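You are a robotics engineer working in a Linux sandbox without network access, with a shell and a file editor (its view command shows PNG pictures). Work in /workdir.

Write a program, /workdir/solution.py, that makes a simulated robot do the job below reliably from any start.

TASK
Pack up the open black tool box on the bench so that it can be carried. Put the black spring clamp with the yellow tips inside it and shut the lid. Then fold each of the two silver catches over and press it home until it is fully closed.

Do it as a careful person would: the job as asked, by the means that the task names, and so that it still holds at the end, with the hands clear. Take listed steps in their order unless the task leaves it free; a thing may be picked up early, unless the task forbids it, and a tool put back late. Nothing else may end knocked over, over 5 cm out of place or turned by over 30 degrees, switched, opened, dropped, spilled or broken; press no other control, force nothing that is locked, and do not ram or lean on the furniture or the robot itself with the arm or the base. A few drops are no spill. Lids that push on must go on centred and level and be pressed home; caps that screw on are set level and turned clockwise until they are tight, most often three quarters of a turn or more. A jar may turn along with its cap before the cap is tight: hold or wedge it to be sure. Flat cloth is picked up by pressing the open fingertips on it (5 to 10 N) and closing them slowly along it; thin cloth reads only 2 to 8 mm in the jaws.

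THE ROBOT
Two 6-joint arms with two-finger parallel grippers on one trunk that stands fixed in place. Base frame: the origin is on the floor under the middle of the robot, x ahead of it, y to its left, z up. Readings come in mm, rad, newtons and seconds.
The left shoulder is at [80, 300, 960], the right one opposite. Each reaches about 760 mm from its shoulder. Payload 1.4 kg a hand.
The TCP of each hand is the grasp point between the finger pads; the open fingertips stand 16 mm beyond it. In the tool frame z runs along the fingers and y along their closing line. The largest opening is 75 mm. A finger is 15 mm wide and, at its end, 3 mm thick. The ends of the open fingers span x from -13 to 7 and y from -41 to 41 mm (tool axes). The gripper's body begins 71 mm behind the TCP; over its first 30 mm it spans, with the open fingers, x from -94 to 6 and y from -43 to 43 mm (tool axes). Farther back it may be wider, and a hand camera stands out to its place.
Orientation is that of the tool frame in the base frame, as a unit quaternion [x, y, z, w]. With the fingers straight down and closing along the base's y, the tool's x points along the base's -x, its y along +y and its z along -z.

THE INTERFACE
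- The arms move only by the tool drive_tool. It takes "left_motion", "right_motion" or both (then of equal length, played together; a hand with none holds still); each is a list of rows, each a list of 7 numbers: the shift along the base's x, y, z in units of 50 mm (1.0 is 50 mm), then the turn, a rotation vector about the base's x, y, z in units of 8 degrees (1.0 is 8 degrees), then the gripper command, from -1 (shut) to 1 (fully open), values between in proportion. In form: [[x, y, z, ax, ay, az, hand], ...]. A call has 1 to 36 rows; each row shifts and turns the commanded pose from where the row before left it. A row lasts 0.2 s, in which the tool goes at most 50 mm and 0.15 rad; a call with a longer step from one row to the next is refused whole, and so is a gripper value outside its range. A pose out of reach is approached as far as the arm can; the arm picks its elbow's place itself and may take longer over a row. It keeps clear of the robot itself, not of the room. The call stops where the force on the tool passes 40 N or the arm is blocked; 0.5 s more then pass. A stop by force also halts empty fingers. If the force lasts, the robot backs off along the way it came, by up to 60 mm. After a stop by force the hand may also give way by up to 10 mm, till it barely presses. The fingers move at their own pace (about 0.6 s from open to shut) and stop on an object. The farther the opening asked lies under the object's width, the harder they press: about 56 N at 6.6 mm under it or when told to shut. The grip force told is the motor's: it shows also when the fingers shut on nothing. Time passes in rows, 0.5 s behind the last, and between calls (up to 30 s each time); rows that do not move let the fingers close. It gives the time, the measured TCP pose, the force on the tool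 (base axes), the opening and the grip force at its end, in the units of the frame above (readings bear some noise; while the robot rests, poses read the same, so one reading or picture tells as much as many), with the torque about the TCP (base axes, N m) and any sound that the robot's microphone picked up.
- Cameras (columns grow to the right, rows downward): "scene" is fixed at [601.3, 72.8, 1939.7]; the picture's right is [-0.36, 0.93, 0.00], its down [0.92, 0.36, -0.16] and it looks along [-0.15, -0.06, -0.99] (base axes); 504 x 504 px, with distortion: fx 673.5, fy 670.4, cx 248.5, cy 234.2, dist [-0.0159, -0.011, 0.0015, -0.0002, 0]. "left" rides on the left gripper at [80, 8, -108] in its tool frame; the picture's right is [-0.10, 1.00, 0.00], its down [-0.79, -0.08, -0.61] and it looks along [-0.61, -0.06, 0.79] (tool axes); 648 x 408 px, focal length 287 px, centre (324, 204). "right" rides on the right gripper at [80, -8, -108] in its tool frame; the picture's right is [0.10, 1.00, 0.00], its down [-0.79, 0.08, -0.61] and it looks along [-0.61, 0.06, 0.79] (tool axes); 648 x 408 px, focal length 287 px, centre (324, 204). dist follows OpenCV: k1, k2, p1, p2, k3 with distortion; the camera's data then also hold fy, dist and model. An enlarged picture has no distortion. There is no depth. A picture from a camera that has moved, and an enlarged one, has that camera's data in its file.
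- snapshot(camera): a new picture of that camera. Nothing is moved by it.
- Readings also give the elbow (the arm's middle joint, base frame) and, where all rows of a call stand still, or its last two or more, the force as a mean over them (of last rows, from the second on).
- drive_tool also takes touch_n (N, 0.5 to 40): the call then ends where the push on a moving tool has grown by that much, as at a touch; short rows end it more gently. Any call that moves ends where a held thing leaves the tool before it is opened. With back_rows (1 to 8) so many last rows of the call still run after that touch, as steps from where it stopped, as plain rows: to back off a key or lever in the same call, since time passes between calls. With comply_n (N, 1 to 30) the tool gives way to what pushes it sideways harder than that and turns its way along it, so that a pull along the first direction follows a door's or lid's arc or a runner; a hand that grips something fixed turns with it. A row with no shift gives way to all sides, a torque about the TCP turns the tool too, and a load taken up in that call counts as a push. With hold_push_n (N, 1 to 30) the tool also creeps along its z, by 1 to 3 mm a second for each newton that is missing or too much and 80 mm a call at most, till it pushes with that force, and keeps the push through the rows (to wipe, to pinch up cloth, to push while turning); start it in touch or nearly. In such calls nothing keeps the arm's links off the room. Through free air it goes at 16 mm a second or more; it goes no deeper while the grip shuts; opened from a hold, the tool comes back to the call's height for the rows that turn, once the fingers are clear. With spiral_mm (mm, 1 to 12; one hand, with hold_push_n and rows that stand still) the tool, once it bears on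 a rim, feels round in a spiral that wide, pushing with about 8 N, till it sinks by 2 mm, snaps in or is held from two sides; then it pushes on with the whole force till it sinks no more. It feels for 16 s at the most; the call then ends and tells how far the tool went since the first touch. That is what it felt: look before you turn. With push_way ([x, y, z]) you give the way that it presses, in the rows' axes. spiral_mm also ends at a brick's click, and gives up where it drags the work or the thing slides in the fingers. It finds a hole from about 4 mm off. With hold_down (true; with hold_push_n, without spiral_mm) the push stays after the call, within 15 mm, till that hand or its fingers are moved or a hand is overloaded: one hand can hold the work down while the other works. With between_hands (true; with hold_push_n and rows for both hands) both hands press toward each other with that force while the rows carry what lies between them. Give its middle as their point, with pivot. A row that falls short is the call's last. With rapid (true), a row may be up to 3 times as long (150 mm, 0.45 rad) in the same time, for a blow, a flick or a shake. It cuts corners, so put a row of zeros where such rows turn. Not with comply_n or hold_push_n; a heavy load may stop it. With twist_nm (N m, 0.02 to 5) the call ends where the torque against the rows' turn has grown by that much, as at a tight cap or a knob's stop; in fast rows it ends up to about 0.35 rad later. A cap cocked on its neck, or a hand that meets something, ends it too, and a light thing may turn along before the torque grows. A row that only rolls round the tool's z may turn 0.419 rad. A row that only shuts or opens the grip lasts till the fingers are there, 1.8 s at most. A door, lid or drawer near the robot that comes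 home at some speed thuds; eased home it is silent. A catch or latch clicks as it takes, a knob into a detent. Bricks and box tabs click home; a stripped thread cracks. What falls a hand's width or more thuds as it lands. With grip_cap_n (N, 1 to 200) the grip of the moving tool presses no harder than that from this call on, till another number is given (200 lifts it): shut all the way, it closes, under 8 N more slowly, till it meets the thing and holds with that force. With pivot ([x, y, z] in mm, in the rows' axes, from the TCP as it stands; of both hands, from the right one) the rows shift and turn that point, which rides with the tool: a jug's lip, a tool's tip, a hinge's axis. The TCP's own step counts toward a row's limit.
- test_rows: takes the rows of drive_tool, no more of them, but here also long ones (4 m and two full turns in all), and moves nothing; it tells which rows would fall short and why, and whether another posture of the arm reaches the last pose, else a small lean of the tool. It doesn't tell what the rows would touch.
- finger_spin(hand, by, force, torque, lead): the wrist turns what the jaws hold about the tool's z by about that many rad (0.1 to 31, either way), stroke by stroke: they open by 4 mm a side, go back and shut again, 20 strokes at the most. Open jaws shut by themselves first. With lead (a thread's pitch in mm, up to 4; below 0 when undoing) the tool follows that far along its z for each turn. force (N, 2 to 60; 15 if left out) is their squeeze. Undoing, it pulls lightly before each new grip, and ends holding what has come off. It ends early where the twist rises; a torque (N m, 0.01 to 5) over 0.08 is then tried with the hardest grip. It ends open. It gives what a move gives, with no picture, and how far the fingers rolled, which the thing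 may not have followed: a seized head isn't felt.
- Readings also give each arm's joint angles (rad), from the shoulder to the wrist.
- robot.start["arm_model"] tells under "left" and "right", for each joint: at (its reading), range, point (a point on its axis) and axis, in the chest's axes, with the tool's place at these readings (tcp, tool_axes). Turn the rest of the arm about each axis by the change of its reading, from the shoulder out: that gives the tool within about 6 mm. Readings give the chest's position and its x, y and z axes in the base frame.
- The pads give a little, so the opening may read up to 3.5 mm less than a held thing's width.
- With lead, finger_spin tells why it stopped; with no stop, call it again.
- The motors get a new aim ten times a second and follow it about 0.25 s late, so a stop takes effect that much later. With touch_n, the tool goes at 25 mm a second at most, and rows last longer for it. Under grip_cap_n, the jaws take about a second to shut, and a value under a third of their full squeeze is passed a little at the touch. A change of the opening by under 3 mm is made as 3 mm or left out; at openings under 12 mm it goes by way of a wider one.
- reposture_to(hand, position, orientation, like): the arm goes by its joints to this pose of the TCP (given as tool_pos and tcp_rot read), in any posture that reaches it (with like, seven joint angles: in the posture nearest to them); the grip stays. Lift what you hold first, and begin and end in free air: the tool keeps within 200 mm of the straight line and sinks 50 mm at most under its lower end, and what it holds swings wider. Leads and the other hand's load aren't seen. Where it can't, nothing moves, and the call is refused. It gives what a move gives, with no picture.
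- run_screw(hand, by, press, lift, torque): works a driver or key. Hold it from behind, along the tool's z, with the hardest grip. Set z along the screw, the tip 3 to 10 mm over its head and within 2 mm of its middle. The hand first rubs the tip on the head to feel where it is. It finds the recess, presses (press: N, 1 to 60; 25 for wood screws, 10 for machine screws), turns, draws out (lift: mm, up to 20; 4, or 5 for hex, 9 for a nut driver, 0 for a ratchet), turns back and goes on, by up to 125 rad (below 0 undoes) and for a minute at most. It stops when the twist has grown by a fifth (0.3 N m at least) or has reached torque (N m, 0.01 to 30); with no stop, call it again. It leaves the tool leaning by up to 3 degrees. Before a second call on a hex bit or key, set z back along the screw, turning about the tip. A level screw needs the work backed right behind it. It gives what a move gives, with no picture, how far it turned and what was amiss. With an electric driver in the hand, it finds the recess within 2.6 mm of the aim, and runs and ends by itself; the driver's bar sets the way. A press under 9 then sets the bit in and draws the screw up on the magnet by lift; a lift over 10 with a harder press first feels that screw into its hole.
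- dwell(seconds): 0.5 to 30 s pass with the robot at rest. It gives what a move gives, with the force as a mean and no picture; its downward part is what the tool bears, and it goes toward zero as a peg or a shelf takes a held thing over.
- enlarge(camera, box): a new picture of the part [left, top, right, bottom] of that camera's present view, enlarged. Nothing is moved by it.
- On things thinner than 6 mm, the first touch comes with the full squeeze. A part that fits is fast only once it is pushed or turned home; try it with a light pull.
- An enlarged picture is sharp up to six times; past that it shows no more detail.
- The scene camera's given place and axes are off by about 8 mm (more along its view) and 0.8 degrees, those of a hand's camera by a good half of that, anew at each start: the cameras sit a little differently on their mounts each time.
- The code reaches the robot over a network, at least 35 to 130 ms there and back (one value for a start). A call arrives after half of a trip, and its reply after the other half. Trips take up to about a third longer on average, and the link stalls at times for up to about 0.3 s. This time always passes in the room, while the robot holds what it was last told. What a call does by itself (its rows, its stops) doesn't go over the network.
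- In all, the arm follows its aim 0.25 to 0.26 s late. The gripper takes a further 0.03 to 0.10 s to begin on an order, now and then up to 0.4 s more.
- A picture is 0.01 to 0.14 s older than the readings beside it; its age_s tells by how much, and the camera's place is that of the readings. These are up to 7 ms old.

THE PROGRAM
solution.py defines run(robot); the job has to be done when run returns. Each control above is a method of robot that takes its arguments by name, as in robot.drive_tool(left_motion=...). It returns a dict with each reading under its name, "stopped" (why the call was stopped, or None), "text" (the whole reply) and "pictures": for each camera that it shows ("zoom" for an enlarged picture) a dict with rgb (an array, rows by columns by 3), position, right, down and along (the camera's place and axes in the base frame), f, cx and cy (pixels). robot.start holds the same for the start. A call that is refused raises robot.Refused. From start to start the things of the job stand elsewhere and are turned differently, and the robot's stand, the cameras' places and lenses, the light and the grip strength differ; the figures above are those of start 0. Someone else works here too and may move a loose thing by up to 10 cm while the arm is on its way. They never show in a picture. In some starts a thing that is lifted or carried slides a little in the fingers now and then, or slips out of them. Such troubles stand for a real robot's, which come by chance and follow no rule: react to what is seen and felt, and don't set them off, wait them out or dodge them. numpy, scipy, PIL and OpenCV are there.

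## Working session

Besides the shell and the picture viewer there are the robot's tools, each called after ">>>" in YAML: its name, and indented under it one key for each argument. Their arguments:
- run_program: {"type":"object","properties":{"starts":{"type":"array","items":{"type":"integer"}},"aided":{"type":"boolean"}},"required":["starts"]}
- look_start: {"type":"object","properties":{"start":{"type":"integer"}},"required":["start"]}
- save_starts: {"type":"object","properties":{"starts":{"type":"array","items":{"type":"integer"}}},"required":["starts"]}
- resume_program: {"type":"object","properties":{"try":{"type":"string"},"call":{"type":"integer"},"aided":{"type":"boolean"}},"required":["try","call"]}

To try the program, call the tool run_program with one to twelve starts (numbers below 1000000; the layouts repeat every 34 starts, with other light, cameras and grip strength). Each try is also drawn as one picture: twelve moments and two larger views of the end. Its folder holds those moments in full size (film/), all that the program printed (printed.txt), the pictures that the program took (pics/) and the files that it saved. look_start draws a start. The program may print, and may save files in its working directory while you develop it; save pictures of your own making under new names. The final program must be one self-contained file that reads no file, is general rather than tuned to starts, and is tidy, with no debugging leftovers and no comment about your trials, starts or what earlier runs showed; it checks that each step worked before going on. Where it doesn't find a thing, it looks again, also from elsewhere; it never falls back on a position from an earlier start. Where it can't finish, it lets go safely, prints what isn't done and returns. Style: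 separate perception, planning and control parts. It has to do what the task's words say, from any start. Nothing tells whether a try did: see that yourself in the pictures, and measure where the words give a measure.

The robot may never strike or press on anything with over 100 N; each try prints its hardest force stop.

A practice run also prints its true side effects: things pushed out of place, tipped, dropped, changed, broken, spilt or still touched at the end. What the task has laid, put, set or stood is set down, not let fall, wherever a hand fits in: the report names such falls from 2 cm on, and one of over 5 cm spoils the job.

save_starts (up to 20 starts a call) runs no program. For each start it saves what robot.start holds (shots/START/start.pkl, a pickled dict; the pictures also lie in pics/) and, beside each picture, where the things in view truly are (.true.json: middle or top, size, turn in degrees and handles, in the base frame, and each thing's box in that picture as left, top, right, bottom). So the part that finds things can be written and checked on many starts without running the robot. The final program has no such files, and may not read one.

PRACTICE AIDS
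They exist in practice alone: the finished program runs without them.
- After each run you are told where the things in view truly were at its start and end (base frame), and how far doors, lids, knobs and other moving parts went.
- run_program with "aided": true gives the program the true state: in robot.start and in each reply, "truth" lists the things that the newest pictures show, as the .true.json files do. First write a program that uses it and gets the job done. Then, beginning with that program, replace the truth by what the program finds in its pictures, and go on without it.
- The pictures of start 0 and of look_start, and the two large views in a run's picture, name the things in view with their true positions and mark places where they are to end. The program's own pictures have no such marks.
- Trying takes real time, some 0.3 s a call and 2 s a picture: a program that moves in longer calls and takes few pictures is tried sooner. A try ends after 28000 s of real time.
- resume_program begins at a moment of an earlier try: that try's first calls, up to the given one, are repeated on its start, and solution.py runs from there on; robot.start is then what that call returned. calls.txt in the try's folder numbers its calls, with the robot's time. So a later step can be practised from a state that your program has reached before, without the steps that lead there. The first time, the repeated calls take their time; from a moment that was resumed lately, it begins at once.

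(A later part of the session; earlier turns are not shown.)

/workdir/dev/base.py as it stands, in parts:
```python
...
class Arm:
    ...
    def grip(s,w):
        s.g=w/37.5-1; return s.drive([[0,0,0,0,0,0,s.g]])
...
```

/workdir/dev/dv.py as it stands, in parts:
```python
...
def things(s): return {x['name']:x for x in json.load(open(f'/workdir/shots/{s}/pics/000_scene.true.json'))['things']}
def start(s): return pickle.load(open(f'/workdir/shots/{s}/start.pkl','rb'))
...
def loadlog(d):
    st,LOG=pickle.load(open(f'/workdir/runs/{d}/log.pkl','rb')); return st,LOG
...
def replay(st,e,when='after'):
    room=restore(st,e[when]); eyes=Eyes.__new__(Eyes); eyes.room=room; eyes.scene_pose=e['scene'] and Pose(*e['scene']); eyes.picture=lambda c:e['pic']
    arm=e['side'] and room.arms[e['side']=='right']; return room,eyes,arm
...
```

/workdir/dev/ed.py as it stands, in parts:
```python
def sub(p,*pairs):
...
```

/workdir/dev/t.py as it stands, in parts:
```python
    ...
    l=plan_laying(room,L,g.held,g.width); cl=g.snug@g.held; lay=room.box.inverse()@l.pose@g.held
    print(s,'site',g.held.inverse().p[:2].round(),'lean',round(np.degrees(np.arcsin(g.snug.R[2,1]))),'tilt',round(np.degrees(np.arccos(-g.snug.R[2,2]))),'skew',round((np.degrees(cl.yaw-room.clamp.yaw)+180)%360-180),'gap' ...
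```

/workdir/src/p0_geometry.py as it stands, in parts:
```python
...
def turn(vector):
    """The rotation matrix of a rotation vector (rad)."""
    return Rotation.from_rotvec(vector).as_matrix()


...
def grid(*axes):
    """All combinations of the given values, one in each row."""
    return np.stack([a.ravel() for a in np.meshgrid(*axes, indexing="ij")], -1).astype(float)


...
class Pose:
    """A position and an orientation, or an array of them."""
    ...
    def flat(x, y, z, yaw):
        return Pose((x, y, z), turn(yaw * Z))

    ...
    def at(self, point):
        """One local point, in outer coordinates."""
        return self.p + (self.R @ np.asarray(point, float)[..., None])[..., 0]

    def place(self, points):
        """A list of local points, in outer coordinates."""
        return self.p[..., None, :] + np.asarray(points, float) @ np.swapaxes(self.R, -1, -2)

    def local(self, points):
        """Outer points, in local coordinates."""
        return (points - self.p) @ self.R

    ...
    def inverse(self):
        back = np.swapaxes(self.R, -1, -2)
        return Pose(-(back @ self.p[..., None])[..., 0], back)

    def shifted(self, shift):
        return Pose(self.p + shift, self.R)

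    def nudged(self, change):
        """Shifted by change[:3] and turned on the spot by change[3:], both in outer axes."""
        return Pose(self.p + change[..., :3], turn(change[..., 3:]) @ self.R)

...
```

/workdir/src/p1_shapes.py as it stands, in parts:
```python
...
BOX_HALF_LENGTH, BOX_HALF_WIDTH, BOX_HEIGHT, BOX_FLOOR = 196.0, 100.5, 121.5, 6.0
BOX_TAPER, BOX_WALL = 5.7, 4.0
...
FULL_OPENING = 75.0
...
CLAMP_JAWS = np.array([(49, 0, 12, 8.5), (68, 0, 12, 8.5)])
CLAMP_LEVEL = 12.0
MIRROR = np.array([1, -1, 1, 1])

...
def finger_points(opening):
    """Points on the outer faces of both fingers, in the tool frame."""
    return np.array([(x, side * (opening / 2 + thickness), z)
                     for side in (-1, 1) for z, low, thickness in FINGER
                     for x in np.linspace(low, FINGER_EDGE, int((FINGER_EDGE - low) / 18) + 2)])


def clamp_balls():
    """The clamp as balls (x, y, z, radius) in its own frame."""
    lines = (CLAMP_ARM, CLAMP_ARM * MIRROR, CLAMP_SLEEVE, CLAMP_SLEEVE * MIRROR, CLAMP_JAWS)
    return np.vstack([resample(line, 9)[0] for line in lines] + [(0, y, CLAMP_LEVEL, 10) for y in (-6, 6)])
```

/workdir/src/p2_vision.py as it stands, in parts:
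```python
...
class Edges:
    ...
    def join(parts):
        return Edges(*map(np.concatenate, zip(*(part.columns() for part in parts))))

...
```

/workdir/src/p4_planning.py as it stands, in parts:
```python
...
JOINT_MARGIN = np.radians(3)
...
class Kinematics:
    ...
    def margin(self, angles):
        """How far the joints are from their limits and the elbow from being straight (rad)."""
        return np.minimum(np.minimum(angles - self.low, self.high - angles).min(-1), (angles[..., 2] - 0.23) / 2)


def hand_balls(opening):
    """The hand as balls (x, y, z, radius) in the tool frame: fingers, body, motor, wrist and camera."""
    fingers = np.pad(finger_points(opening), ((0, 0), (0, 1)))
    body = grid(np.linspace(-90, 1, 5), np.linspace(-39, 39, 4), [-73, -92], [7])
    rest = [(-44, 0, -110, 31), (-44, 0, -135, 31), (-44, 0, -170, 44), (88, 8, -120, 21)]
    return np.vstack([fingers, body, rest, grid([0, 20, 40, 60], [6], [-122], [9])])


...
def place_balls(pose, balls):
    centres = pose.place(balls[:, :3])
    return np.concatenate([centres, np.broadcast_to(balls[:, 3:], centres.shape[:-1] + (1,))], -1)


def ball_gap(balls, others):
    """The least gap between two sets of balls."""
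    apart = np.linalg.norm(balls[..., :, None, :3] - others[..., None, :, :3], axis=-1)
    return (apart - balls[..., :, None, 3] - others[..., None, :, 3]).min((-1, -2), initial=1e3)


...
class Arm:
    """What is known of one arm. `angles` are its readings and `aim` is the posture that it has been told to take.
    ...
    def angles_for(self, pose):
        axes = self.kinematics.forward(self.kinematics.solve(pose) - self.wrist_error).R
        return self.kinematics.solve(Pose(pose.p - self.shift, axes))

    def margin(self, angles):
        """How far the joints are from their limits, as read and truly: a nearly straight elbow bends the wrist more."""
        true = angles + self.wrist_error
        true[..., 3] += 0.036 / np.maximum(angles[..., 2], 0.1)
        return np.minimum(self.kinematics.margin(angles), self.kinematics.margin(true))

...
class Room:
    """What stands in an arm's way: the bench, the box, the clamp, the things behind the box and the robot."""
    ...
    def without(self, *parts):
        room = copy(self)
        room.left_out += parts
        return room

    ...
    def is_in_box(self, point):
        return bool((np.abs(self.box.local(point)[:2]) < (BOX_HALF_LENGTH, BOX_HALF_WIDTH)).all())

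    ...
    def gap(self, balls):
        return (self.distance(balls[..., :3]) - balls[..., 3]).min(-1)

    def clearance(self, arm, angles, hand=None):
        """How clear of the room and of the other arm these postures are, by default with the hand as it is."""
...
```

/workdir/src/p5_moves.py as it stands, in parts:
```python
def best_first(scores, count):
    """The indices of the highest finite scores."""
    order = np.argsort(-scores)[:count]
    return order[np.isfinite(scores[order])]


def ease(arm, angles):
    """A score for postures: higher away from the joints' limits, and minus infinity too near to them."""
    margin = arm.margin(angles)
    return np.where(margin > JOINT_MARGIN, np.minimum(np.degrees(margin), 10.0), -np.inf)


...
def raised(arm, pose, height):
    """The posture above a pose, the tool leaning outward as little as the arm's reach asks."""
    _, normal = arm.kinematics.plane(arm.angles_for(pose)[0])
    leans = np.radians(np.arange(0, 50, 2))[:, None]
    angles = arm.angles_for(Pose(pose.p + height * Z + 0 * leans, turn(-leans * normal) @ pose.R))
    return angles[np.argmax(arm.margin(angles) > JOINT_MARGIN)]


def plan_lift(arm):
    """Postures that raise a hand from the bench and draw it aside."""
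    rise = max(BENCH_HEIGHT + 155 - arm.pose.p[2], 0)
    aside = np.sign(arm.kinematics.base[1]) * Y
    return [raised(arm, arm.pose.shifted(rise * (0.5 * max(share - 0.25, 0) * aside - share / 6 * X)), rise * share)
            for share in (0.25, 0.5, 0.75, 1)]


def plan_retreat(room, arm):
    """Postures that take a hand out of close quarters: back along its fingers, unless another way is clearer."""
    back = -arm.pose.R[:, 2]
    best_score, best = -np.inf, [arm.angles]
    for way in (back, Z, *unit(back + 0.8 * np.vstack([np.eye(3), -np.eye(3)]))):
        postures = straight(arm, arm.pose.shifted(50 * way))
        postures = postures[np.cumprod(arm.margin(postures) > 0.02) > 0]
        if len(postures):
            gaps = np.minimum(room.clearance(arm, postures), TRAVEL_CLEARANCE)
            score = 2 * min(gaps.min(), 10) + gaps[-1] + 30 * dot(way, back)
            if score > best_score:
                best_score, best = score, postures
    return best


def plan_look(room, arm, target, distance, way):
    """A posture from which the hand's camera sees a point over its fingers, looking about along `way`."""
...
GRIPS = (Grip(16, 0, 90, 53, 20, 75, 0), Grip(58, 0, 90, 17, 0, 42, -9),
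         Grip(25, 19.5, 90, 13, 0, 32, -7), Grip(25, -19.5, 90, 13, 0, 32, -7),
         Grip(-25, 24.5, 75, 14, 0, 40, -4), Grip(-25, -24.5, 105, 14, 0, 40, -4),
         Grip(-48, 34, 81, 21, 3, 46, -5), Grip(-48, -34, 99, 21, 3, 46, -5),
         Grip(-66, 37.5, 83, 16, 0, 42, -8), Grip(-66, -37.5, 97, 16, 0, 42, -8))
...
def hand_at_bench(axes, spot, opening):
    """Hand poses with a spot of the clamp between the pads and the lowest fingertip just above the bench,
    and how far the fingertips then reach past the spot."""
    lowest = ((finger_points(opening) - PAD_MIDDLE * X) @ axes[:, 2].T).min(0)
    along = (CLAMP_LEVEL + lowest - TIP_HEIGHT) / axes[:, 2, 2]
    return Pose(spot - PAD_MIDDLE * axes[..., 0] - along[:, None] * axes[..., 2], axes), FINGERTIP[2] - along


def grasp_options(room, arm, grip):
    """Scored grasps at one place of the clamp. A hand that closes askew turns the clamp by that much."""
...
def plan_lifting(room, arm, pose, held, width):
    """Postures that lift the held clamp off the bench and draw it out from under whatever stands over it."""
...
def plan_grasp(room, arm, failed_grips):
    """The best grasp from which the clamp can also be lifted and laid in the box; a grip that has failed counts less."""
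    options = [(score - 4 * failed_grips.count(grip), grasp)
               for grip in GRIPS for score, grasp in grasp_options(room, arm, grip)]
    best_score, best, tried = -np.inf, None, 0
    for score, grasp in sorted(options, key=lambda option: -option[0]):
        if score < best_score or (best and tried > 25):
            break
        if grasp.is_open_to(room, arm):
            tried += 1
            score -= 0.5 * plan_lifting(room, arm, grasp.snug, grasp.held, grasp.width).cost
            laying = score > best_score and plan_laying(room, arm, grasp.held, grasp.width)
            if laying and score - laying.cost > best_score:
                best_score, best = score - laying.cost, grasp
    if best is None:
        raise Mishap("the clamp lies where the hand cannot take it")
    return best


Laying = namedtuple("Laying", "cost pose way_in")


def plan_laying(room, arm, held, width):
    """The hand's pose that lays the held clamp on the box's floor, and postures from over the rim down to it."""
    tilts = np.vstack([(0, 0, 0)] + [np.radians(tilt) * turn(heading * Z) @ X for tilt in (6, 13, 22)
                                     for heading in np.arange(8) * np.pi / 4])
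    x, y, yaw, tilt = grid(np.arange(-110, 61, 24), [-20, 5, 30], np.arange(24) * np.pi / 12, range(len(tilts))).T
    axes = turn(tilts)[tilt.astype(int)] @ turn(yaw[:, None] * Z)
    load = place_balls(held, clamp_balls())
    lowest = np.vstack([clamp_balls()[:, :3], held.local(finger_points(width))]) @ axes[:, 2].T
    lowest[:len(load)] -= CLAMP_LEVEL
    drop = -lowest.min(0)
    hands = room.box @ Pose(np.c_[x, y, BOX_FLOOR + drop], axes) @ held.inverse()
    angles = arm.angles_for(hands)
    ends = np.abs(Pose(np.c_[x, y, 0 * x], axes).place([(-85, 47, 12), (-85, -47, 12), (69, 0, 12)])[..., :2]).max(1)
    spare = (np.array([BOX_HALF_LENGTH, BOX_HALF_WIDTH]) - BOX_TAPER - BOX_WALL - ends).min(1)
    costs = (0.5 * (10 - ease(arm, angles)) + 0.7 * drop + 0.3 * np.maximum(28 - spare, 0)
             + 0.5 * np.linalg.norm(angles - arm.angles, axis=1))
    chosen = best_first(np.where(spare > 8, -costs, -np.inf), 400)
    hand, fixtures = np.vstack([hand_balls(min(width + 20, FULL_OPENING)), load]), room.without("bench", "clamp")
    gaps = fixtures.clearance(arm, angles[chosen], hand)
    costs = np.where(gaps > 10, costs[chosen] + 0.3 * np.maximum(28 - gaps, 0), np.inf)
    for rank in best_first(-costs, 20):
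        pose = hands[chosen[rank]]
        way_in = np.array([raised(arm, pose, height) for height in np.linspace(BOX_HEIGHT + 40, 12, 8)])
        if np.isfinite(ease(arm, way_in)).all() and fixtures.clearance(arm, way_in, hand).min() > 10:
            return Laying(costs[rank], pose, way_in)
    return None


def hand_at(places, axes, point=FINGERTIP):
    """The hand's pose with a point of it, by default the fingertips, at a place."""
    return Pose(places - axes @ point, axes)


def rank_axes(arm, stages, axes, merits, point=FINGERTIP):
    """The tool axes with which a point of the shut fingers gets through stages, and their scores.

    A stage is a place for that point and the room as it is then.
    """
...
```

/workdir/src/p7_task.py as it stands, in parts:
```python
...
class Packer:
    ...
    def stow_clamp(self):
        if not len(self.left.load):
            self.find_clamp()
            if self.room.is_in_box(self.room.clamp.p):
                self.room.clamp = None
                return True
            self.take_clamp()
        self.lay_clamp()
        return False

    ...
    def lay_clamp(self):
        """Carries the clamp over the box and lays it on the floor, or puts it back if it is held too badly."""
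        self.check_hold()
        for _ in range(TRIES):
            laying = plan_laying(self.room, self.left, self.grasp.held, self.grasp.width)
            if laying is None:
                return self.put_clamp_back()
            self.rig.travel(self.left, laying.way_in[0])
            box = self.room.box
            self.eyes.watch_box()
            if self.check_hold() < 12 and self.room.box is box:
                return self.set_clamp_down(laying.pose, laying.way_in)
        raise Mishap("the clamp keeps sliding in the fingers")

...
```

```bash
cd /workdir/dev; export OMP_NUM_THREADS=1; cat > /tmp/a.py <<'E'
from dv import *
st,LOG=loadlog('027_start28')
e=[e for e in LOG if e['name']=='find_clamp'][0]
room,eyes,_=replay(st,e,'after'); arm=L=room.arms[0]
def lay(held,width):
    tilts = np.vstack([(0, 0, 0)] + [np.radians(tilt) * turn(heading * Z) @ X for tilt in (6, 13, 22)
                                     for heading in np.arange(8) * np.pi / 4])
    x, y, yaw, tilt = grid(np.arange(-110, 61, 24), [-20, 5, 30], np.arange(24) * np.pi / 12, range(len(tilts))).T
    axes = turn(tilts)[tilt.astype(int)] @ turn(yaw[:, None] * Z)
    load = place_balls(held, clamp_balls())
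    lowest = np.vstack([clamp_balls()[:, :3], held.local(finger_points(width))]) @ axes[:, 2].T
    lowest[:len(load)] -= CLAMP_LEVEL
    drop = -lowest.min(0)
    hands = room.box @ Pose(np.c_[x, y, BOX_FLOOR + drop], axes) @ held.inverse()
    angles = arm.angles_for(hands)
    ends = np.abs(Pose(np.c_[x, y, 0 * x], axes).place([(-85, 47, 12), (-85, -47, 12), (69, 0, 12)])[..., :2]).max(1)
    spare = (np.array([BOX_HALF_LENGTH, BOX_HALF_WIDTH]) - BOX_TAPER - BOX_WALL - ends).min(1)
    costs = (0.5 * (10 - ease(arm, angles)) + 0.7 * drop + 0.3 * np.maximum(28 - spare, 0)
             + 0.5 * np.linalg.norm(angles - arm.angles, axis=1))
    chosen = best_first(np.where(spare > 8, -costs, -np.inf), 40000)
    hand, fixtures = np.vstack([hand_balls(min(width + 20, FULL_OPENING)), load]), room.without("bench", "clamp")
    gaps = fixtures.clearance(arm, angles[chosen], hand)
    print(len(x),len(chosen),(gaps>10).sum(),np.nonzero(gaps>10)[0][:5],gaps.max())
    for r in np.argsort(-gaps)[:6]:
        i=chosen[r]; pose=hands[i]
        way_in = np.array([raised(arm, pose, height) for height in np.linspace(BOX_HEIGHT + 40, 12, 8)])
        print('   ',r,x[i],y[i],round(np.degrees(yaw[i])),np.degrees(tilts[int(tilt[i])]),round(gaps[r]),round(costs[i]),np.degrees(angles[i]),ease(arm,way_in).min(),fixtures.clearance(arm, way_in, hand).min())
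for g in GRIPS[4:9:2]:
    o=sorted(grasp_options(room,L,g),key=lambda o:-o[0])
    for s,x in o[:2]:
        print(g[:2],round(s),x.snug.R[:,2]*100,x.snug.R[:,0]*100); lay(x.held,x.width)
E
PYTHONPATH=.:$PYTHONPATH python3 /tmp/a.py
```

```text
(-25, 24.5) 27 [ 63.8 -20.1 -74.3] [-70.9  22.3 -66.9]
14400 539 1 [457] 11.442229113956387
    457 34.0 -20.0 0 [ -0. -22.   0.] 11 25 [-39.9  65.9  27.3  30.2 -26.5   7.3] 3.0535400539550537 11.442229113956273
    470 34.0 5.0 15 [ -0. -22.   0.] 4 26 [-40.8  65.6  27.4  33.5 -36.9  20.5] 3.026149531541916 3.5454152092586924
    300 10.0 -20.0 0 [-9.2 -9.2  0. ] 2 17 [-37.5  64.   26.3  41.1 -14.6  18.1] 5.025256338047198 2.4454213856166973
    304 -86.0 5.0 15 [-9.2  9.2  0. ] 2 18 [-41.   57.7  27.4  67.9 -16.1  40.1] 4.082369113298167 9.08615873215625
    471 58.0 30.0 15 [ -0. -22.   0.] 0 27 [-37.3  66.6  25.7  32.9 -34.   18.2] 4.042242575279477 -0.7515942390760131
    424 34.0 30.0 15 [ -0. -22.   0.] 0 25 [-38.8  59.2  39.9  26.6 -35.2  19.2] 4.093342129881343 0.4427927974547998
(-25, 24.5) 26 [ 65.4 -15.2 -74.1] [-69.5  26.8 -66.8]
14400 498 0 [] 7.821142763206183
    431 34.0 -20.0 0 [ -0. -22.   0.] 8 26 [-40.9  68.3  22.8  32.9 -30.3   5.4] 3.416400188407936 7.821142763206296
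    387 34.0 30.0 15 [ -0. -22.   0.] 3 25 [-39.7  61.8  34.6  30.8 -38.9  17.8] 3.69240768819552 2.615439542132748
    299 10.0 -20.0 0 [-9.2 -9.2  0. ] 1 19 [-38.5  66.5  21.   45.  -18.3  16.4] 3.106638777861894 0.8131694608824205
    353 34.0 5.0 0 [ -0. -22.   0.] -2 23 [-39.   61.1  36.8  25.5 -28.6   4.3] 3.7506728818677284 -2.0047448487617743
    416 58.0 5.0 0 [ -0. -22.   0.] -2 26 [-37.5  69.6  20.4  33.1 -27.3   3.4] 3.322383945498171 -1.4511487906626996
    210 10.0 5.0 0 [ -0. -13.   0.] -2 15 [-39.2  62.6  29.2  41.1 -25.6   9.6] 3.502046660772944 -2.008203264351266
(-48, 34) 27 [ 56.2 -11.4 -81.9] [-80.3  16.3 -57.4]
14400 443 0 [] -0.21769625712070706
    338 34.0 -20.0 0 [-15.6 -15.6   0. ] 0 25 [-36.1  60.8  33.3  36.5 -13.7  24.9] 3.008689323152277 1.342036699013903
    307 34.0 5.0 0 [ -0. -22.   0.] -1 23 [-38.6  60.   35.6  35.9 -27.7  14.9] 3.215538166478661 -1.264157290344798
    389 34.0 -20.0 0 [ -0. -22.   0.] -1 27 [-40.6  67.5  20.9  43.7 -29.3  16.3] 3.0609529853365447 -1.0111193069676858
    171 -86.0 -20.0 0 [-9.2  9.2  0. ] -1 14 [-40.4  59.8  22.8  72.6  -7.1  32.9] 3.1600189994774652 1.7818990113731559
    378 -38.0 5.0 0 [ 15.6 -15.6   0. ] -3 26 [-46.3  61.7  24.   62.6 -40.   18.3] 3.048493265728932 -0.7648877779062389
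    216 -86.0 5.0 0 [-15.6  15.6   0. ] -3 17 [-35.   55.1  30.1  71.2   3.3  32.3] 4.269912233372858 -2.999649324696975
(-48, 34) 26 [ 55.1 -17.  -81.7] [-81.1  12.4 -57.2]
14400 507 0 [] -0.7808276402678587
    159 -86.0 -20.0 0 [-9.2  9.2  0. ] -1 12 [-39.4  55.4  31.5  66.4  -3.8  34.1] 3.0419765386075333 3.98918242057195
    412 34.0 -20.0 0 [ -0. -22.   0.] -2 25 [-39.6  63.3  29.1  38.3 -25.4  17.5] 3.3181010718202817 -1.6019149077044403
    131 -62.0 -20.0 0 [ 4.2 -4.2  0. ] -2 11 [-44.2  60.4  25.1  65.5 -22.6  28.2] 3.7814367238448754 -0.3519395745604754
    49 -62.0 5.0 0 [ 4.2 -4.2  0. ] -2 8 [-42.2  53.1  38.8  58.4 -21.5  26.4] 3.2130016274558115 -0.35280018617251585
    390 -38.0 5.0 0 [ 15.6 -15.6   0. ] -3 24 [-45.4  57.4  31.5  57.6 -36.4  18.9] 3.2024978964762503 0.9520891562625682
    44 -62.0 5.0 0 [6. 0. 0.] -4 7 [-41.7  61.6  21.2  72.1 -20.   27. ] 3.004993987828383 2.228469985528392
(-66, 37.5) 23 [ 55.6 -15.1 -81.7] [-81.5   9.6 -57.2]
14400 648 0 [] 4.8370439317962735
    563 58.0 -20.0 0 [ -0. -22.   0.] 5 26 [-39.1  65.5  26.3  39.  -26.1  18.9] 3.0467837255875847 4.83704393179616
    171 -62.0 -20.0 0 [-9.2  9.2  0. ] 2 10 [-38.8  57.3  27.3  69.2  -4.6  35.3] 3.2732440548714785 2.4952286835389685
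    413 -38.0 -20.0 0 [ 9.2 -9.2  0. ] -3 19 [-45.9  61.3  23.7  65.2 -30.4  27.4] 3.113052992494229 -0.3535271300727061
    301 -38.0 5.0 0 [ 9.2 -9.2  0. ] -3 15 [-44.   53.5  38.5  57.4 -29.4  25.5] 3.9821579842571455 -0.35423955669577367
    75 -62.0 5.0 0 [4.2 4.2 0. ] -3 8 [-41.5  59.9  22.1  75.9 -17.4  30.8] 3.840750845358328 -1.781916741983892
    467 -38.0 -20.0 345 [ 15.6 -15.6   0. ] -3 21 [-44.9  54.9  35.2  55.2 -28.7   7.3] 3.5913433059000868 -1.7047995595465864
(-66, 37.5) 23 [ 52.2 -23.8 -81.9] [-74.5  34.  -57.4]
14400 575 0 [] 0.28502902649063344
    304 -86.0 -20.0 300 [ 15.6 -15.6   0. ] 0 16 [-39.   56.3  27.7  67.   -3.9 -35.4] 4.112700654030377 4.486329752354521
    427 58.0 5.0 0 [ -0. -22.   0.] -2 23 [-38.1  62.1  33.1  36.5 -28.4  16.4] 3.0927463356332954 -1.9320951966750641
    423 -38.0 -20.0 345 [ 15.6 -15.6   0. ] -2 22 [-46.   57.3  31.7  57.2 -32.6   6.2] 3.1163240183389234 -2.077069011360038
    310 -86.0 5.0 0 [-15.6  15.6   0. ] -2 16 [-36.   49.6  39.1  68.2   1.9  34.8] 3.0568133237880026 -2.2458504634247873
    308 -62.0 5.0 0 [-15.6  15.6   0. ] -2 16 [-34.4  57.8  24.   75.2   2.6  33.4] 3.4314302622394686 -1.7858299331773537
    325 -86.0 -20.0 0 [-15.6  15.6   0. ] -3 17 [-38.3  55.4  28.5  73.    0.9  36.8] 3.7981731257998246 2.030978447390197
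```

```bash
cd /workdir/dev; export OMP_NUM_THREADS=1; python3 t.py $(seq 0 33); python3 - <<'E'
from dv import *
def tclamp(t): return Pose.flat(*t['handles'][0][:2],860,np.radians(t['yaw']))@Pose((43,0,0))
o=[]
for s in range(34):
    T=things(s); b=Pose((*T['tool box']['centre'][:2],860.)); c=tclamp(T['spring clamp']); B=b.local(place_balls(c,clamp_balls())[:,:3])
    o.append(f"{s}:{b.p[0]:.0f},{b.p[1]:.0f} {b.local(c.p)[:2].round().astype(int).tolist()} {np.degrees(c.yaw):.0f} x{B[:,0].min():.0f}..{B[:,0].max():.0f} y{B[:,1].min():.0f}..{B[:,1].max():.0f}")
for i in range(0,34,2): print(' | '.join(o[i:i+2]))
print(list(things(0)))
E
```

```text
0 site [-48. -35.] lean 4 tilt 15 skew 0 gap 32 lift 0.0 lay 4.7 0 3.7
1 site [23. -0.] lean 0 tilt 35 skew 0 gap 63 lift 0.0 lay 4.8 0 4.2
2 site [32. 21.] lean 12 tilt 30 skew 0 gap 43 lift 8.6 lay 6.8 6 5.1
3 site [ 8. -0.] lean 0 tilt 42 skew 0 gap 23 lift 0.0 lay 1.5 0 3.8
4 site [-70.  41.] lean -16 tilt 21 skew 0 gap 19 lift 4.9 lay 10.6 6 5.7
5 site [23.  0.] lean 0 tilt 35 skew 0 gap 62 lift 0.0 lay 4.8 0 2.6
6 site [23. -0.] lean 0 tilt 35 skew 0 gap 33 lift 0.0 lay 6.1 0 3.7
7 site [27. 24.] lean 24 tilt 24 skew 0 gap 24 lift 4.1 lay 13.5 6 4.8
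8 site [-32.  26.] lean 0 tilt 35 skew 0 gap 26 lift 1.2 lay 2.3 0 6.3
9 site [24.  0.] lean 0 tilt 42 skew 0 gap 78 lift 0.0 lay 1.5 0 1.4
10 site [-33.  27.] lean 0 tilt 42 skew 0 gap 57 lift 0.0 lay 4.3 0 3.8
11 site [-33.  27.] lean 0 tilt 42 skew 0 gap 47 lift 0.4 lay 4.2 0 5.2
12 site [23. -0.] lean 0 tilt 35 skew 0 gap 46 lift 0.0 lay 1.8 0 3.3
13 site [8. 0.] lean 0 tilt 42 skew 0 gap 21 lift 0.0 lay 5.8 0 3.0
14 site [ 16. -18.] lean -8 tilt 43 skew -30 gap 17 lift 0.0 lay 12.8 6 5.2
15 site [21.  0.] lean 0 tilt 21 skew 0 gap 33 lift 0.0 lay 2.4 0 2.3
16 site [-17.  22.] lean 0 tilt 42 skew -15 gap 26 lift 0.0 lay 2.9 0 4.1
17 site [-49.  35.] lean -8 tilt 11 skew 15 gap 13 lift 2.7 lay 18.9 6 6.1
18 site [-53.  36.] lean -8 tilt 22 skew 0 gap 37 lift 0.0 lay 16.4 6 3.6
19 site [24. -0.] lean 0 tilt 42 skew 0 gap 56 lift 0.0 lay 5.4 0 0.7
20 site [-56. -35.] lean 0 tilt 42 skew 0 gap 31 lift 0.0 lay 11.4 6 3.0
21 site [28. 25.] lean 28 tilt 29 skew -15 gap 31 lift 4.7 lay 13.5 6 5.1
22 site [12.  1.] lean -4 tilt 15 skew 0 gap 13 lift 15.5 lay 13.8 6 6.1
23 site [-20. -23.] lean 0 tilt 21 skew 0 gap 29 lift 0.0 lay 2.1 0 1.9
24 site [24.  0.] lean 0 tilt 42 skew 0 gap 53 lift 0.0 lay 6.6 0 3.1
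25 site [19. -1.] lean -4 tilt 8 skew 0 gap 19 lift 0.0 lay 13.6 6 4.6
26 site [22. -0.] lean 0 tilt 28 skew 0 gap 24 lift 1.3 lay 1.3 0 5.2
27 site [23. -0.] lean 0 tilt 35 skew 0 gap 28 lift 0.0 lay 1.8 0 4.4
28 site [-33.  26.] lean 8 tilt 36 skew 0 gap 29 lift 0.3 lay 32.0 22 4.3
29 site [-31.  26.] lean 0 tilt 28 skew 0 gap 32 lift 0.0 lay 10.1 6 4.5
30 site [24. -0.] lean 0 tilt 42 skew 0 gap 56 lift 0.0 lay 1.5 0 3.5
31 site [-53.  33.] lean 12 tilt 18 skew 0 gap 24 lift 0.0 lay 13.4 6 3.2
32 site [24. -0.] lean 0 tilt 42 skew 0 gap 14 lift 0.0 lay 3.7 0 3.5
33 site [-49.  34.] lean 0 tilt 7 skew 0 gap 22 lift 0.0 lay 15.2 22 5.3
0:570,15 [25, 226] -115 x-8..94 y169..314 | 1:520,-85 [14, 231] 126 x-26..92 y144..282
2:570,15 [71, 207] 98 x41..121 y123..269 | 3:570,15 [0, 213] -12 x-85..62 y186..268
4:620,15 [-45, 172] -6 x-127..18 y140..219 | 5:520,-85 [40, 225] 143 x-11..126 y146..265
6:570,-35 [-18, 233] 148 x-72..69 y157..270 | 7:620,15 [45, 203] 77 x-12..71 y117..265
8:520,-35 [32, 153] -24 x-56..90 y120..221 | 9:570,15 [35, 225] 124 x-3..112 y137..277
10:570,-35 [65, 209] 0 x-14..128 y169..249 | 11:570,-35 [60, 177] -8 x-24..122 y147..227
12:520,-35 [-12, 238] 137 x-59..72 y156..281 | 13:620,15 [-25, 209] -64 x-95..9 y153..297
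14:620,-35 [-20, 160] 11 x-104..42 y106..188 | 15:520,15 [2, 229] 165 x-59..89 y170..256
16:570,-35 [14, 194] -160 x-46..101 y164..259 | 17:570,15 [-33, 188] 30 x-121..22 y115..225
18:620,-35 [31, 188] 8 x-53..93 y138..218 | 19:620,15 [46, 261] -176 x-17..127 y227..306
20:620,-35 [-30, 191] -74 x-90..-2 y130..277 | 21:570,-35 [103, 213] 85 x56..136 y131..276
22:520,-35 [-33, 171] 15 x-120..28 y112..198 | 23:520,15 [44, 225] -155 x-13..132 y192..294
24:570,-85 [-36, 267] 156 x-94..52 y199..300 | 25:520,-85 [-39, 183] 178 x-102..41 y140..220
26:520,15 [-18, 202] 95 x-51..29 y120..265 | 27:520,-35 [-38, 244] 160 x-98..49 y179..274
28:620,-85 [42, 178] -3 x-39..105 y142..222 | 29:520,-85 [25, 183] -54 x-53..65 y132..270
30:570,15 [-8, 246] 135 x-53..75 y163..291 | 31:620,15 [-38, 189] -69 x-103..-7 y130..276
32:520,-85 [45, 219] -173 x-17..128 y188..268 | 33:520,-85 [-28, 210] 30 x-116..27 y137..247
['spring clamp', 'tool box', 'tool box lid', 'tool box left catch', 'tool box right catch', 'a tuning peg', 'microfibre cloth', 'low e tuning peg', 'b tuning peg', 'top e tuning peg', 'cork neck rest', 'marker pen']
```

```bash
cd /workdir/dev; export OMP_NUM_THREADS=1; cp -r ../src ../src_bak_0540; cat > /tmp/x.py <<'E'
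from ed import sub
sub('p5_moves.py',
(('Laying = namedtuple("Laying"','def hand_at(places'),
'''Laying = namedtuple("Laying", "cost pose way_in")
# Places to lay the clamp, in the box frame: the box's floor, and the bench beside it for a new grip.
Bay = namedtuple("Bay", "middle half_size headroom cost")
BAYS = (Bay((0, 0, BOX_FLOOR), np.array([BOX_HALF_LENGTH, BOX_HALF_WIDTH]) - BOX_TAPER - BOX_WALL, BOX_HEIGHT + 40, 0),
        Bay((-45, 205, 0), np.array([125, 80]), 100, 20))


def plan_laying(room, arm, held, width):
    """The best way to lay the held clamp down: in the box if that goes well, else at a handy place before it."""
    best = Laying(np.inf, None, None)
    for bay in BAYS:
        if bay.cost < best.cost:
            best = min(best, *laying_options(room, arm, held, width, bay), best, key=lambda laying: laying.cost)
    return best


def laying_options(room, arm, held, width, bay):
    """The hand's pose that lays the held clamp in a bay, with postures from above down to it."""
    tilts = np.vstack([(0, 0, 0)] + [np.radians(tilt) * turn(heading * Z) @ X for tilt in (6, 13, 22)
                                     for heading in np.arange(8) * np.pi / 4])
    x, y, yaw, tilt = grid(np.arange(-110, 61, 24), [-20, 5, 30], np.arange(24) * np.pi / 12, range(len(tilts))).T
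    axes = turn(tilts)[tilt.astype(int)] @ turn(yaw[:, None] * Z)
    load = place_balls(held, clamp_balls())
    lowest = np.vstack([clamp_balls()[:, :3], held.local(finger_points(width))]) @ axes[:, 2].T
    lowest[:len(load)] -= CLAMP_LEVEL
    clamps = Pose(np.c_[x, y, -lowest.min(0)], axes)
    hands = room.box @ clamps.shifted(bay.middle) @ held.inverse()
    angles = arm.angles_for(hands)
    spare = (bay.half_size - np.abs(clamps.place(CLAMP_CORNERS)[..., :2]).max(1)).min(1)
    costs = (bay.cost + 0.5 * (10 - ease(arm, angles)) + 0.7 * clamps.p[:, 2] + 0.3 * np.maximum(28 - spare, 0)
             + 0.5 * np.linalg.norm(angles - arm.angles, axis=1))
    chosen = best_first(np.where(spare > 8, -costs, -np.inf), 400)
    hand, fixtures = np.vstack([hand_balls(min(width + 20, FULL_OPENING)), load]), room.without("bench", "clamp")
    gaps = np.minimum(fixtures.clearance(arm, angles[chosen], hand),
                      ball_gap(place_balls(hands[chosen], load), room.litter))
    costs = np.where(gaps > 10, costs[chosen] + 0.3 * np.maximum(28 - gaps, 0), np.inf)
    for rank in best_first(-costs, 20):
        pose = hands[chosen[rank]]
        way_in = np.array([raised(arm, pose, height) for height in np.linspace(bay.headroom, 12, 8)])
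        if np.isfinite(ease(arm, way_in)).all() and fixtures.clearance(arm, way_in, hand).min() > 10:
            return Laying(costs[rank], pose, way_in)
    return NO_LAYING


'''))
sub('p5_moves.py',
('''    best = Laying(np.inf, None, None)
    for bay in BAYS:
        if bay.cost < best.cost:
            best = min(best, *laying_options(room, arm, held, width, bay), best, key=lambda laying: laying.cost)
    return best
''','''    best = NO_LAYING
    for bay in BAYS:
        if bay.cost < best.cost:
            best = min(best, plan_laying_in(bay, room, arm, held, width), key=lambda laying: laying.cost)
    return best
'''),
('def laying_options(room, arm, held, width, bay):','def plan_laying_in(bay, room, arm, held, width):'),
('''Laying = namedtuple("Laying", "cost pose way_in")
''','''Laying = namedtuple("Laying", "cost pose way_in")
NO_LAYING = Laying(np.inf, None, None)
'''),
('''            laying = score > best_score and plan_laying(room, arm, grasp.held, grasp.width)
            if laying and score - laying.cost > best_score:
                best_score, best = score - laying.cost, grasp
''','''            if score > best_score:
                score -= plan_laying(room, arm, grasp.held, grasp.width).cost
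            if score > best_score:
                best_score, best = score, grasp
'''),
("can also be lifted and laid in the box; a grip that has failed counts less","can also be lifted and laid down; a grip that has failed counts less"))
sub('p1_shapes.py',("CLAMP_LEVEL = 12.0\n","CLAMP_CORNERS = (-85, 47, 12), (-85, -47, 12), (69, 0, 12)\nCLAMP_LEVEL = 12.0\n"))
sub('p7_task.py',("            if laying is None:","            if laying is NO_LAYING:"))
E
PYTHONPATH=.:$PYTHONPATH python3 /tmp/x.py; sed -n 1,30p ed.py; grep -n "def hand_at" ../src/p5_moves.py
sed -i "s/'lay',round(l.cost,1),/'lay',round(l.cost,1),lay.p[:2].round(),round(np.degrees(lay.yaw)),/" t.py; python3 t.py 28 17 18 33 22 14 7
```

```text
def sub(p,*pairs):
    p='/workdir/'+('src/' if '/' not in p else '')+p; s=open(p).read()
    for a,b in pairs:
        if isinstance(a,tuple):
            i=s.index(a[0]); j=s.index(a[1],i) if a[1] else len(s); s=s[:i]+b+s[j:]
        else:
            assert a in s,(p,a); s=s.replace(a,b)
    open(p,'w').write(s)
106:def hand_at_bench(axes, spot, opening):
226:def hand_at(places, axes, point=FINGERTIP):
28 site [-32.  26.] lean 0 tilt 35 skew 0 gap 38 lift 0.3 lay 22.3 [-11. 235.] 15 0 7.5
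17 site [-49.  35.] lean -8 tilt 11 skew 15 gap 13 lift 2.7 lay 18.9 [-86. -20.] 0 6 9.1
18 site [-53.  36.] lean -8 tilt 22 skew 0 gap 37 lift 0.0 lay 16.4 [-86. -20.] 0 6 6.6
33 site [-49.  34.] lean 0 tilt 7 skew 0 gap 22 lift 0.0 lay 15.2 [-86. -20.] -149 22 7.0
22 site [12.  1.] lean -4 tilt 15 skew 0 gap 13 lift 15.5 lay 13.8 [-38.   5.] 0 6 7.7
14 site [ 16. -18.] lean -8 tilt 43 skew -30 gap 17 lift 0.0 lay 12.8 [-38. -20.] -30 6 7.7
7 site [27. 24.] lean 24 tilt 24 skew 0 gap 24 lift 4.1 lay 13.5 [-62.   5.] 90 6 6.4
```

```bash
cd /workdir/dev; export OMP_NUM_THREADS=1; cat > t3.py <<'E'
from dv import *
import sys
def tclamp(t): return Pose.flat(*t['handles'][0][:2],860,np.radians(t['yaw']))@Pose((43,0,0))
def pen(box): return place_balls(box,np.array([(160,y,9,9) for y in range(125,250,8)],float))
rng=np.random.default_rng(int(sys.argv[1])); n=bad=hop=0; DMAX=float(sys.argv[2]); BAD=[]
for s in map(int,sys.argv[3:]):
    st=start(s); T=things(s); arms=[Arm(st,'left'),Arm(st,'right')]; L=arms[0]
    room=Room(arms,Pose((*T['tool box']['centre'][:2]+rng.normal(size=2)*7,860.))); c=tclamp(T['spring clamp']).shifted(room.box.p-(*T['tool box']['centre'][:2],860.)); room.litter=pen(room.box)
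    for k in range(200):
        d=rng.uniform(.3,1)*DMAX; a=rng.uniform(0,6.28); cc=c.nudged(np.r_[d*np.cos(a),d*np.sin(a),0,0,0,rng.normal()*.2*DMAX/100])
        B=place_balls(cc,clamp_balls()); loc=room.box.local(B[:,:3])
        if DMAX==0 or loc[:,1].max()<315 and loc[:,0].min()>-228 and room.without('bench').gap(B)>3 and ball_gap(B,room.litter)>0 and loc[:,0].max()<230: break
    else: continue
    room.clamp=cc; L.shift=rng.normal(size=3)*4; L.wrist_error[3:]=np.radians(rng.normal(size=3)*[2,1.5,1]+[-1.5,0,0])
    for a in arms: a.angles=plan_lift(a)[-1]
    n+=1; path=[]
    for k in range(4):
        L.angles=plan_look(room,L,room.box.at((0,100,80)),450,(.3,-1,-.6))
        path.append(f"{room.box.local(room.clamp.p)[:2].round()} {np.degrees(room.clamp.yaw):.0f}")
        try: g=plan_grasp(room,L,[])
        except Mishap as e: bad+=1; path.append(f'FAIL reach {np.linalg.norm(room.clamp.p[:2]-[80,300]):.0f}'); BAD.append((s,room.box.p,room.clamp.p,room.clamp.R,L.shift,L.wrist_error)); break
        L.angles=plan_lifting(room,L,g.snug,g.held,g.width).way_out[-1]
        l=plan_laying(room,L,g.held,g.width)
        if l is NO_LAYING: path.append('NOLAY'); break
        q=l.pose@g.held
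        if room.is_in_box(q.p): path.append(f'in {l.cost:.0f}'); break
        room.clamp=Pose.flat(*q.p[:2],860,q.yaw)
    hop+=len(path)>2
    if len(path)>2 or not path[-1].startswith('in'): print(s,room.box.p[:2].round(),' -> '.join(path),flush=True)
print('bad',bad,'hop',hop,'of',n); pickle.dump(BAD,open(f'/tmp/bad{sys.argv[1]}.pkl','wb'))
E
timeout 570 python3 t3.py 1 0 28 28 28 28 18 18 17 17 14 14 20 4 7 31 21 22 33 25; 
```

```text
28 [622. -79.] [ 42. 178.] -3 -> [-11. 235.] 15 -> [-11. 235.] 15 -> [-11. 235.] 15
28 [624. -90.] [ 42. 178.] -3 -> [-11. 235.] 15 -> [-11. 235.] 15 -> [-11. 235.] 15
28 [629. -78.] [ 42. 178.] -3 -> [-11. 235.] 15 -> in 15
28 [634. -80.] [ 42. 178.] -3 -> [-11. 235.] 15 -> [-11. 235.] 15 -> [-11. 235.] 15
25 [521. -96.] [-39. 183.] 178 -> [-35. 210.] 180 -> in 13
bad 0 hop 5 of 18
```

```bash
cd /workdir/dev; export OMP_NUM_THREADS=1; timeout 575 python3 t3.py 2 100 $(seq 0 33) $(seq 0 33)
```

```text
28 [612. -90.] [ 30. 229.] -7 -> [-11. 235.] 15 -> [-11. 235.] 15 -> [-11. 235.] 15
28 [625. -79.] [-54. 172.] -6 -> [-11. 235.] 15 -> [-11. 235.] 15 -> [-11. 235.] 15
bad 0 hop 2 of 68
```

```bash
cd /workdir/dev; export OMP_NUM_THREADS=1; cat > /tmp/a.py <<'E'
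from dv import *
import dv
dv.BAYS=BAYS[:1]
def pen(box): return place_balls(box,np.array([(160,y,9,9) for y in range(125,250,8)],float))
st=start(28); arms=[Arm(st,'left'),Arm(st,'right')]; L=arms[0]
room=Room(arms,Pose((630,-90,860.))); room.litter=pen(room.box); L.wrist_error[3]=-.05
for a in arms: a.angles=plan_lift(a)[-1]
L.angles=plan_look(room,L,room.box.at((0,100,80)),450,(.3,-1,-.6))
for xy in [(-10,235),(-60,235)]:
  for yaw in range(-180,180,30):
    room.clamp=room.box@Pose.flat(*xy,0,np.radians(yaw))
    try: g=plan_grasp(room,L,[])
    except Mishap as e: print(xy,yaw,'fail'); continue
    l=plan_laying(room,L,g.held,g.width); lay=room.box.inverse()@l.pose@g.held
    print(xy,yaw,g.grip[:2],'z',(g.snug.R[:,2]*100).round(),'x',(g.snug.R[:,0]*100).round(),'lay',round(l.cost),lay.p[:2].round(),round(np.degrees(lay.yaw)),round(np.degrees(np.arccos(min(1,lay.R[2,2])))),flush=True)
print(np.degrees(L.kinematics.low),np.degrees(L.kinematics.high))
E
PYTHONPATH=.:$PYTHONPATH python3 /tmp/a.py
```

```text
(-10, 235) -180 (-48, -34) z [ 67.  -7. -74.] x [-74.   8. -67.] lay 25 [-38.   5.] 164 22
(-10, 235) -150 (-48, -34) z [ 61.  27. -74.] x [-68. -30. -67.] lay 25 [-38.   5.] 164 22
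(-10, 235) -120 (-25, -24.5) z [ 26. -32. -91.] x [ 33.  92. -23.] lay 22 [-38. -20.] -133 22
(-10, 235) -90 (-25, -24.5) z [ 33. -58. -74.] x [-37.  64. -67.] lay 31 [ 34. -20.] -29 22
(-10, 235) -60 (-25, -24.5) z [ 47. -47. -74.] x [-53.  53. -67.] lay 31 [ 34. -20.] -29 22
(-10, 235) -30 (16, 0) z [ 58. -33. -74.] x [-64.  37. -67.] lay 32 [-14. -20.] -13 22
(-10, 235) 0 (16, 0) z [ 67.   0. -74.] x [-74.   0. -67.] lay 32 [-14. -20.] -13 22
(-10, 235) 30 (-66, -37.5) z [ 37. -29. -88.] x [-62. -79.  -0.] lay 29 [-86.   5.] 58 22
(-10, 235) 60 (-66, 37.5) z [  2. -68. -74.] x [ 18.  73. -66.] lay 25 [-62.   5.] 151 22
(-10, 235) 90 (-25, -24.5) z [ 47. -47. -74.] x [-53.  53. -67.] lay 28 [-14.   5.] 148 22
(-10, 235) 120 (-48, 34) z [ 39. -54. -74.] x [-44.  60. -67.] lay 23 [-38.   5.] 167 22
(-10, 235) 150 (-48, 34) z [ 55. -38. -74.] x [-55.  50. -67.] lay 21 [-38.  30.] 167 22
(-60, 235) -180 (-48, -34) z [ 66.  10. -74.] x [-73. -12. -67.] lay 25 [-38.   5.] 164 22
(-60, 235) -150 (-48, -34) z [ 52.  42. -74.] x [-58. -47. -67.] lay 25 [-38.   5.] 164 22
(-60, 235) -120 (-25, -24.5) z [ 26. -32. -91.] x [ 33.  92. -23.] lay 22 [-38. -20.] -133 22
(-60, 235) -90 (-25, -24.5) z [ 17. -65. -74.] x [-19.  72. -67.] lay 31 [ 34. -20.] -29 22
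(-60, 235) -60 (16, 0) z [ 33. -58. -74.] x [-37.  64. -67.] lay 32 [-14. -20.] -13 22
(-60, 235) -30 (16, 0) z [ 58. -33. -74.] x [-64.  37. -67.] lay 32 [-14. -20.] -13 22
(-60, 235) 0 (-25, -24.5) z [ 24. -18. -95.] x [-84. -53. -12.] lay 36 [-86. -20.] 2 22
(-60, 235) 30 (-25, -24.5) z [ 28. -11. -95.] x [-68. -73. -12.] lay 36 [-86. -20.] 2 22
(-60, 235) 60 (-48, 34) z [-10. -66. -74.] x [ 12.  73. -67.] lay 23 [-38.   5.] 167 22
(-60, 235) 90 (-25, -24.5) z [ 33. -58. -74.] x [-37.  64. -67.] lay 28 [-14.   5.] 148 22
(-60, 235) 120 (-48, -34) z [ 42. -52. -74.] x [-47.  58. -67.] lay 25 [-38.   5.] 164 22
(-60, 235) 150 (-48, -34) z [ 62. -24. -74.] x [-69.  27. -67.] lay 25 [-38.   5.] 164 22
[-173.   -88.   -11.8  -74.2  -88.  -118. ] [148.  118.  161.2 101.8  88.  118. ]
```

```bash
cd /workdir/dev; export OMP_NUM_THREADS=1; cat > /tmp/a.py <<'E'
from dv import *
st=start(28); arms=[Arm(st,'left'),Arm(st,'right')]; L=arms[0]
room=Room(arms,Pose((630,-90,860.))); L.wrist_error[3]=-.05; L.shift=np.array([2.5,-2.7,7.])
for a in arms: a.angles=plan_lift(a)[-1]
hand=hand_balls(34); fx=room.without('bench','clamp')
x,y,yaw=grid(np.arange(-160,61,15),np.arange(-45,71,15),np.arange(0,360,10)).T
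print('     ',*[f'{p:4d}' for p in range(-49,50,7)])
for lean in range(-40,41,8):
    row=[]
    for pitch in range(-49,50,7):
        axes=Rotation.from_euler("ZXY", np.c_[yaw, lean+0*x, 180 + pitch+0*x], degrees=True).as_matrix()
        P,_=hand_at_bench(axes,room.box.place(np.c_[x,y,18+0*x]),22)
        ang=L.angles_for(P); ok=L.margin(ang)>JOINT_MARGIN
        row.append(int(fx.clearance(L,ang[ok],hand).max()) if ok.any() else -99)
    print(f'{lean:4d} ',*[f'{p:4d}' if p>0 else '   .' for p in row],flush=True)
E
PYTHONPATH=.:$PYTHONPATH python3 /tmp/a.py
```

```text
       -49  -42  -35  -28  -21  -14   -7    0    7   14   21   28   35   42   49
 -40     5    6    .    .    .    .    .    .    .    .    .    .    .    .    2
 -32     .    .    .    .    .    .    .    .    1    .    .    .    .    .    .
 -24     .    .    .    .    .    .    .    .    .    2    .    .    .    .    .
 -16     .    .    .    .    .    .    .    .    .    .    .    .    .    .    .
  -8     .    .    .    1    .    .    .    .    .    .    .    .    .    .    .
   0     .    .    .    .    .    .    .    .    .    .    .    .    .    .    .
   8     .    .    .    .    .    .    .    .    .    .    .    .    .    .    .
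  16     .    .    .    .    .    .    .    .    .    .    .    .    .    .    .
  24     .    .    .    .    1    .    .    .    .    .    .    .    .    .    .
  32     .    .    .    .    .    .    1    4    1    .    .    4    .    .    .
  40     .    .    .    .    .    .    .    .    5    .    1    .    3    .    6
```

```bash
cd /workdir/dev; export OMP_NUM_THREADS=1; cat > /tmp/x.py <<'E'
from ed import sub
sub('p5_moves.py',
(('Laying = namedtuple("Laying"','def hand_at(places'),
'''Laying = namedtuple("Laying", "cost pose way_in")
NO_LAYING = Laying(np.inf, None, None)


def rate_layings(room, arm, held, hand, spots):
    """The hand's poses that bring the held clamp to touch the box's floor, and their costs.

    A spot gives the clamp's x, y and yaw in the box and its tilt about x and y.
    """
    axes = turn(np.pad(spots[:, 3:], ((0, 0), (0, 1)))) @ turn(spots[:, 2:3] * Z)
    lowest = (held.local(hand[hand[:, 2] > -30, :3]) @ axes[:, 2].T - hand[hand[:, 2] > -30, 3:]).min(0)
    drop = np.maximum(-lowest, CLAMP_LEVEL - (np.array(CLAMP_CORNERS) @ axes[:, 2].T).min(0))
    clamps = Pose(np.c_[spots[:, :2], BOX_FLOOR + drop], axes)
    poses = room.box @ clamps @ held.inverse()
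    angles = arm.angles_for(poses)
    inner = np.array([BOX_HALF_LENGTH, BOX_HALF_WIDTH]) - BOX_TAPER - BOX_WALL
    spare = (inner - np.abs(clamps.place(CLAMP_CORNERS)[..., :2]).max(1)).min(1)
    costs = (0.5 * (10 - ease(arm, angles)) + 0.7 * drop + 0.3 * np.maximum(28 - spare, 0)
             + 0.5 * np.linalg.norm(angles - arm.angles, axis=1))
    chosen, gaps = best_first(np.where(spare > 8, -costs, -np.inf), 300), np.full(len(spots), -np.inf)
    gaps[chosen] = room.clearance(arm, angles[chosen], hand)
    return poses, costs + 0.3 * np.maximum(28 - gaps, 0) + 2 * np.maximum(12 - gaps, 0)


def plan_laying(room, arm, held, width):
    """The hand's pose that lays the held clamp on the box's floor, and postures from over the rim down to it."""
    hand = np.vstack([hand_balls(min(width + 20, FULL_OPENING)), place_balls(held, clamp_balls())])
    room, random, tilts = room.without("bench", "clamp"), np.random.default_rng(0), np.radians([-18, -8, 0, 8, 18])
    spots, best = grid(np.arange(-110, 61, 24), [-20, 5, 30], np.arange(24) * np.pi / 12, tilts, tilts), NO_LAYING
    for scatter in (1.0, 0.6, 0.3, 0.0):
        poses, costs = rate_layings(room, arm, held, hand, spots)
        ranks = best_first(-costs, 20)
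        for rank in ranks[costs[ranks] < best.cost]:
            way_in = np.array([raised(arm, poses[rank], height) for height in np.linspace(BOX_HEIGHT + 40, 4, 8)])
            if np.isfinite(ease(arm, way_in)).all() and room.clearance(arm, way_in, hand).min() > 9:
                best = Laying(costs[rank], poses[rank], way_in)
                break
        if best.cost < 6 or not len(ranks):
            break
        spots = spots[ranks.repeat(25)] + scatter * random.normal(size=(25 * len(ranks), 5)) * (12, 12, 0.13, 0.08, 0.08)
    return best


'''))
E
PYTHONPATH=.:$PYTHONPATH python3 /tmp/x.py; sed -i "s/round(np.degrees(np.arccos(min(1,lay.R\[2,2\])))),/round(np.degrees(np.arccos(min(1,lay.R[2,2])))),'z',round(lay.p[2]-6),'gap',round(room.without('bench','clamp').clearance(L,l.way_in,np.vstack([hand_balls(min(g.width+20,75)),place_balls(g.held,clamp_balls())])).min()),/" t.py; python3 t.py 28 17 18 33 22 14 7 25 0 1
```

```text
28 site [-56.  35.] lean 4 tilt 35 skew 0 gap 19 lift 0.3 lay 15.9 [-73. -12.] -57 27 z 11 gap 14 11.8
17 site [-49.  35.] lean -8 tilt 11 skew 15 gap 13 lift 2.7 lay 15.8 [-78. -14.] 11 5 z 9 gap 18 9.4
18 site [-55.  36.] lean -8 tilt 29 skew 0 gap 27 lift 0.0 lay 9.7 [-72.   2.] 4 10 z 4 gap 14 7.8
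33 site [13. -0.] lean 0 tilt 7 skew 0 gap 25 lift 0.0 lay 15.2 [-48.  -9.] -159 15 z 9 gap 13 9.3
22 site [12.  1.] lean -4 tilt 15 skew 0 gap 13 lift 15.5 lay 11.5 [-55.  -4.] -5 13 z 8 gap 15 10.1
14 site [ 16. -18.] lean -8 tilt 43 skew -30 gap 17 lift 0.0 lay 11.5 [-26. -19.] -28 6 z 10 gap 21 10.8
7 site [27. 24.] lean 24 tilt 24 skew 0 gap 24 lift 4.1 lay 11.2 [-59.   9.] 85 1 z 1 gap 13 15.3
25 site [18. -1.] lean -4 tilt 4 skew 0 gap 25 lift 0.0 lay 12.8 [-110.  -27.] -144 9 z 5 gap 13 10.7
0 site [-48. -35.] lean 4 tilt 15 skew 0 gap 32 lift 0.0 lay 4.7 [-62. -20.] -150 0 z 0 gap 20 7.8
1 site [23. -0.] lean 0 tilt 35 skew 0 gap 63 lift 0.0 lay 4.8 [10.  5.] 165 0 z 0 gap 15 7.8
```

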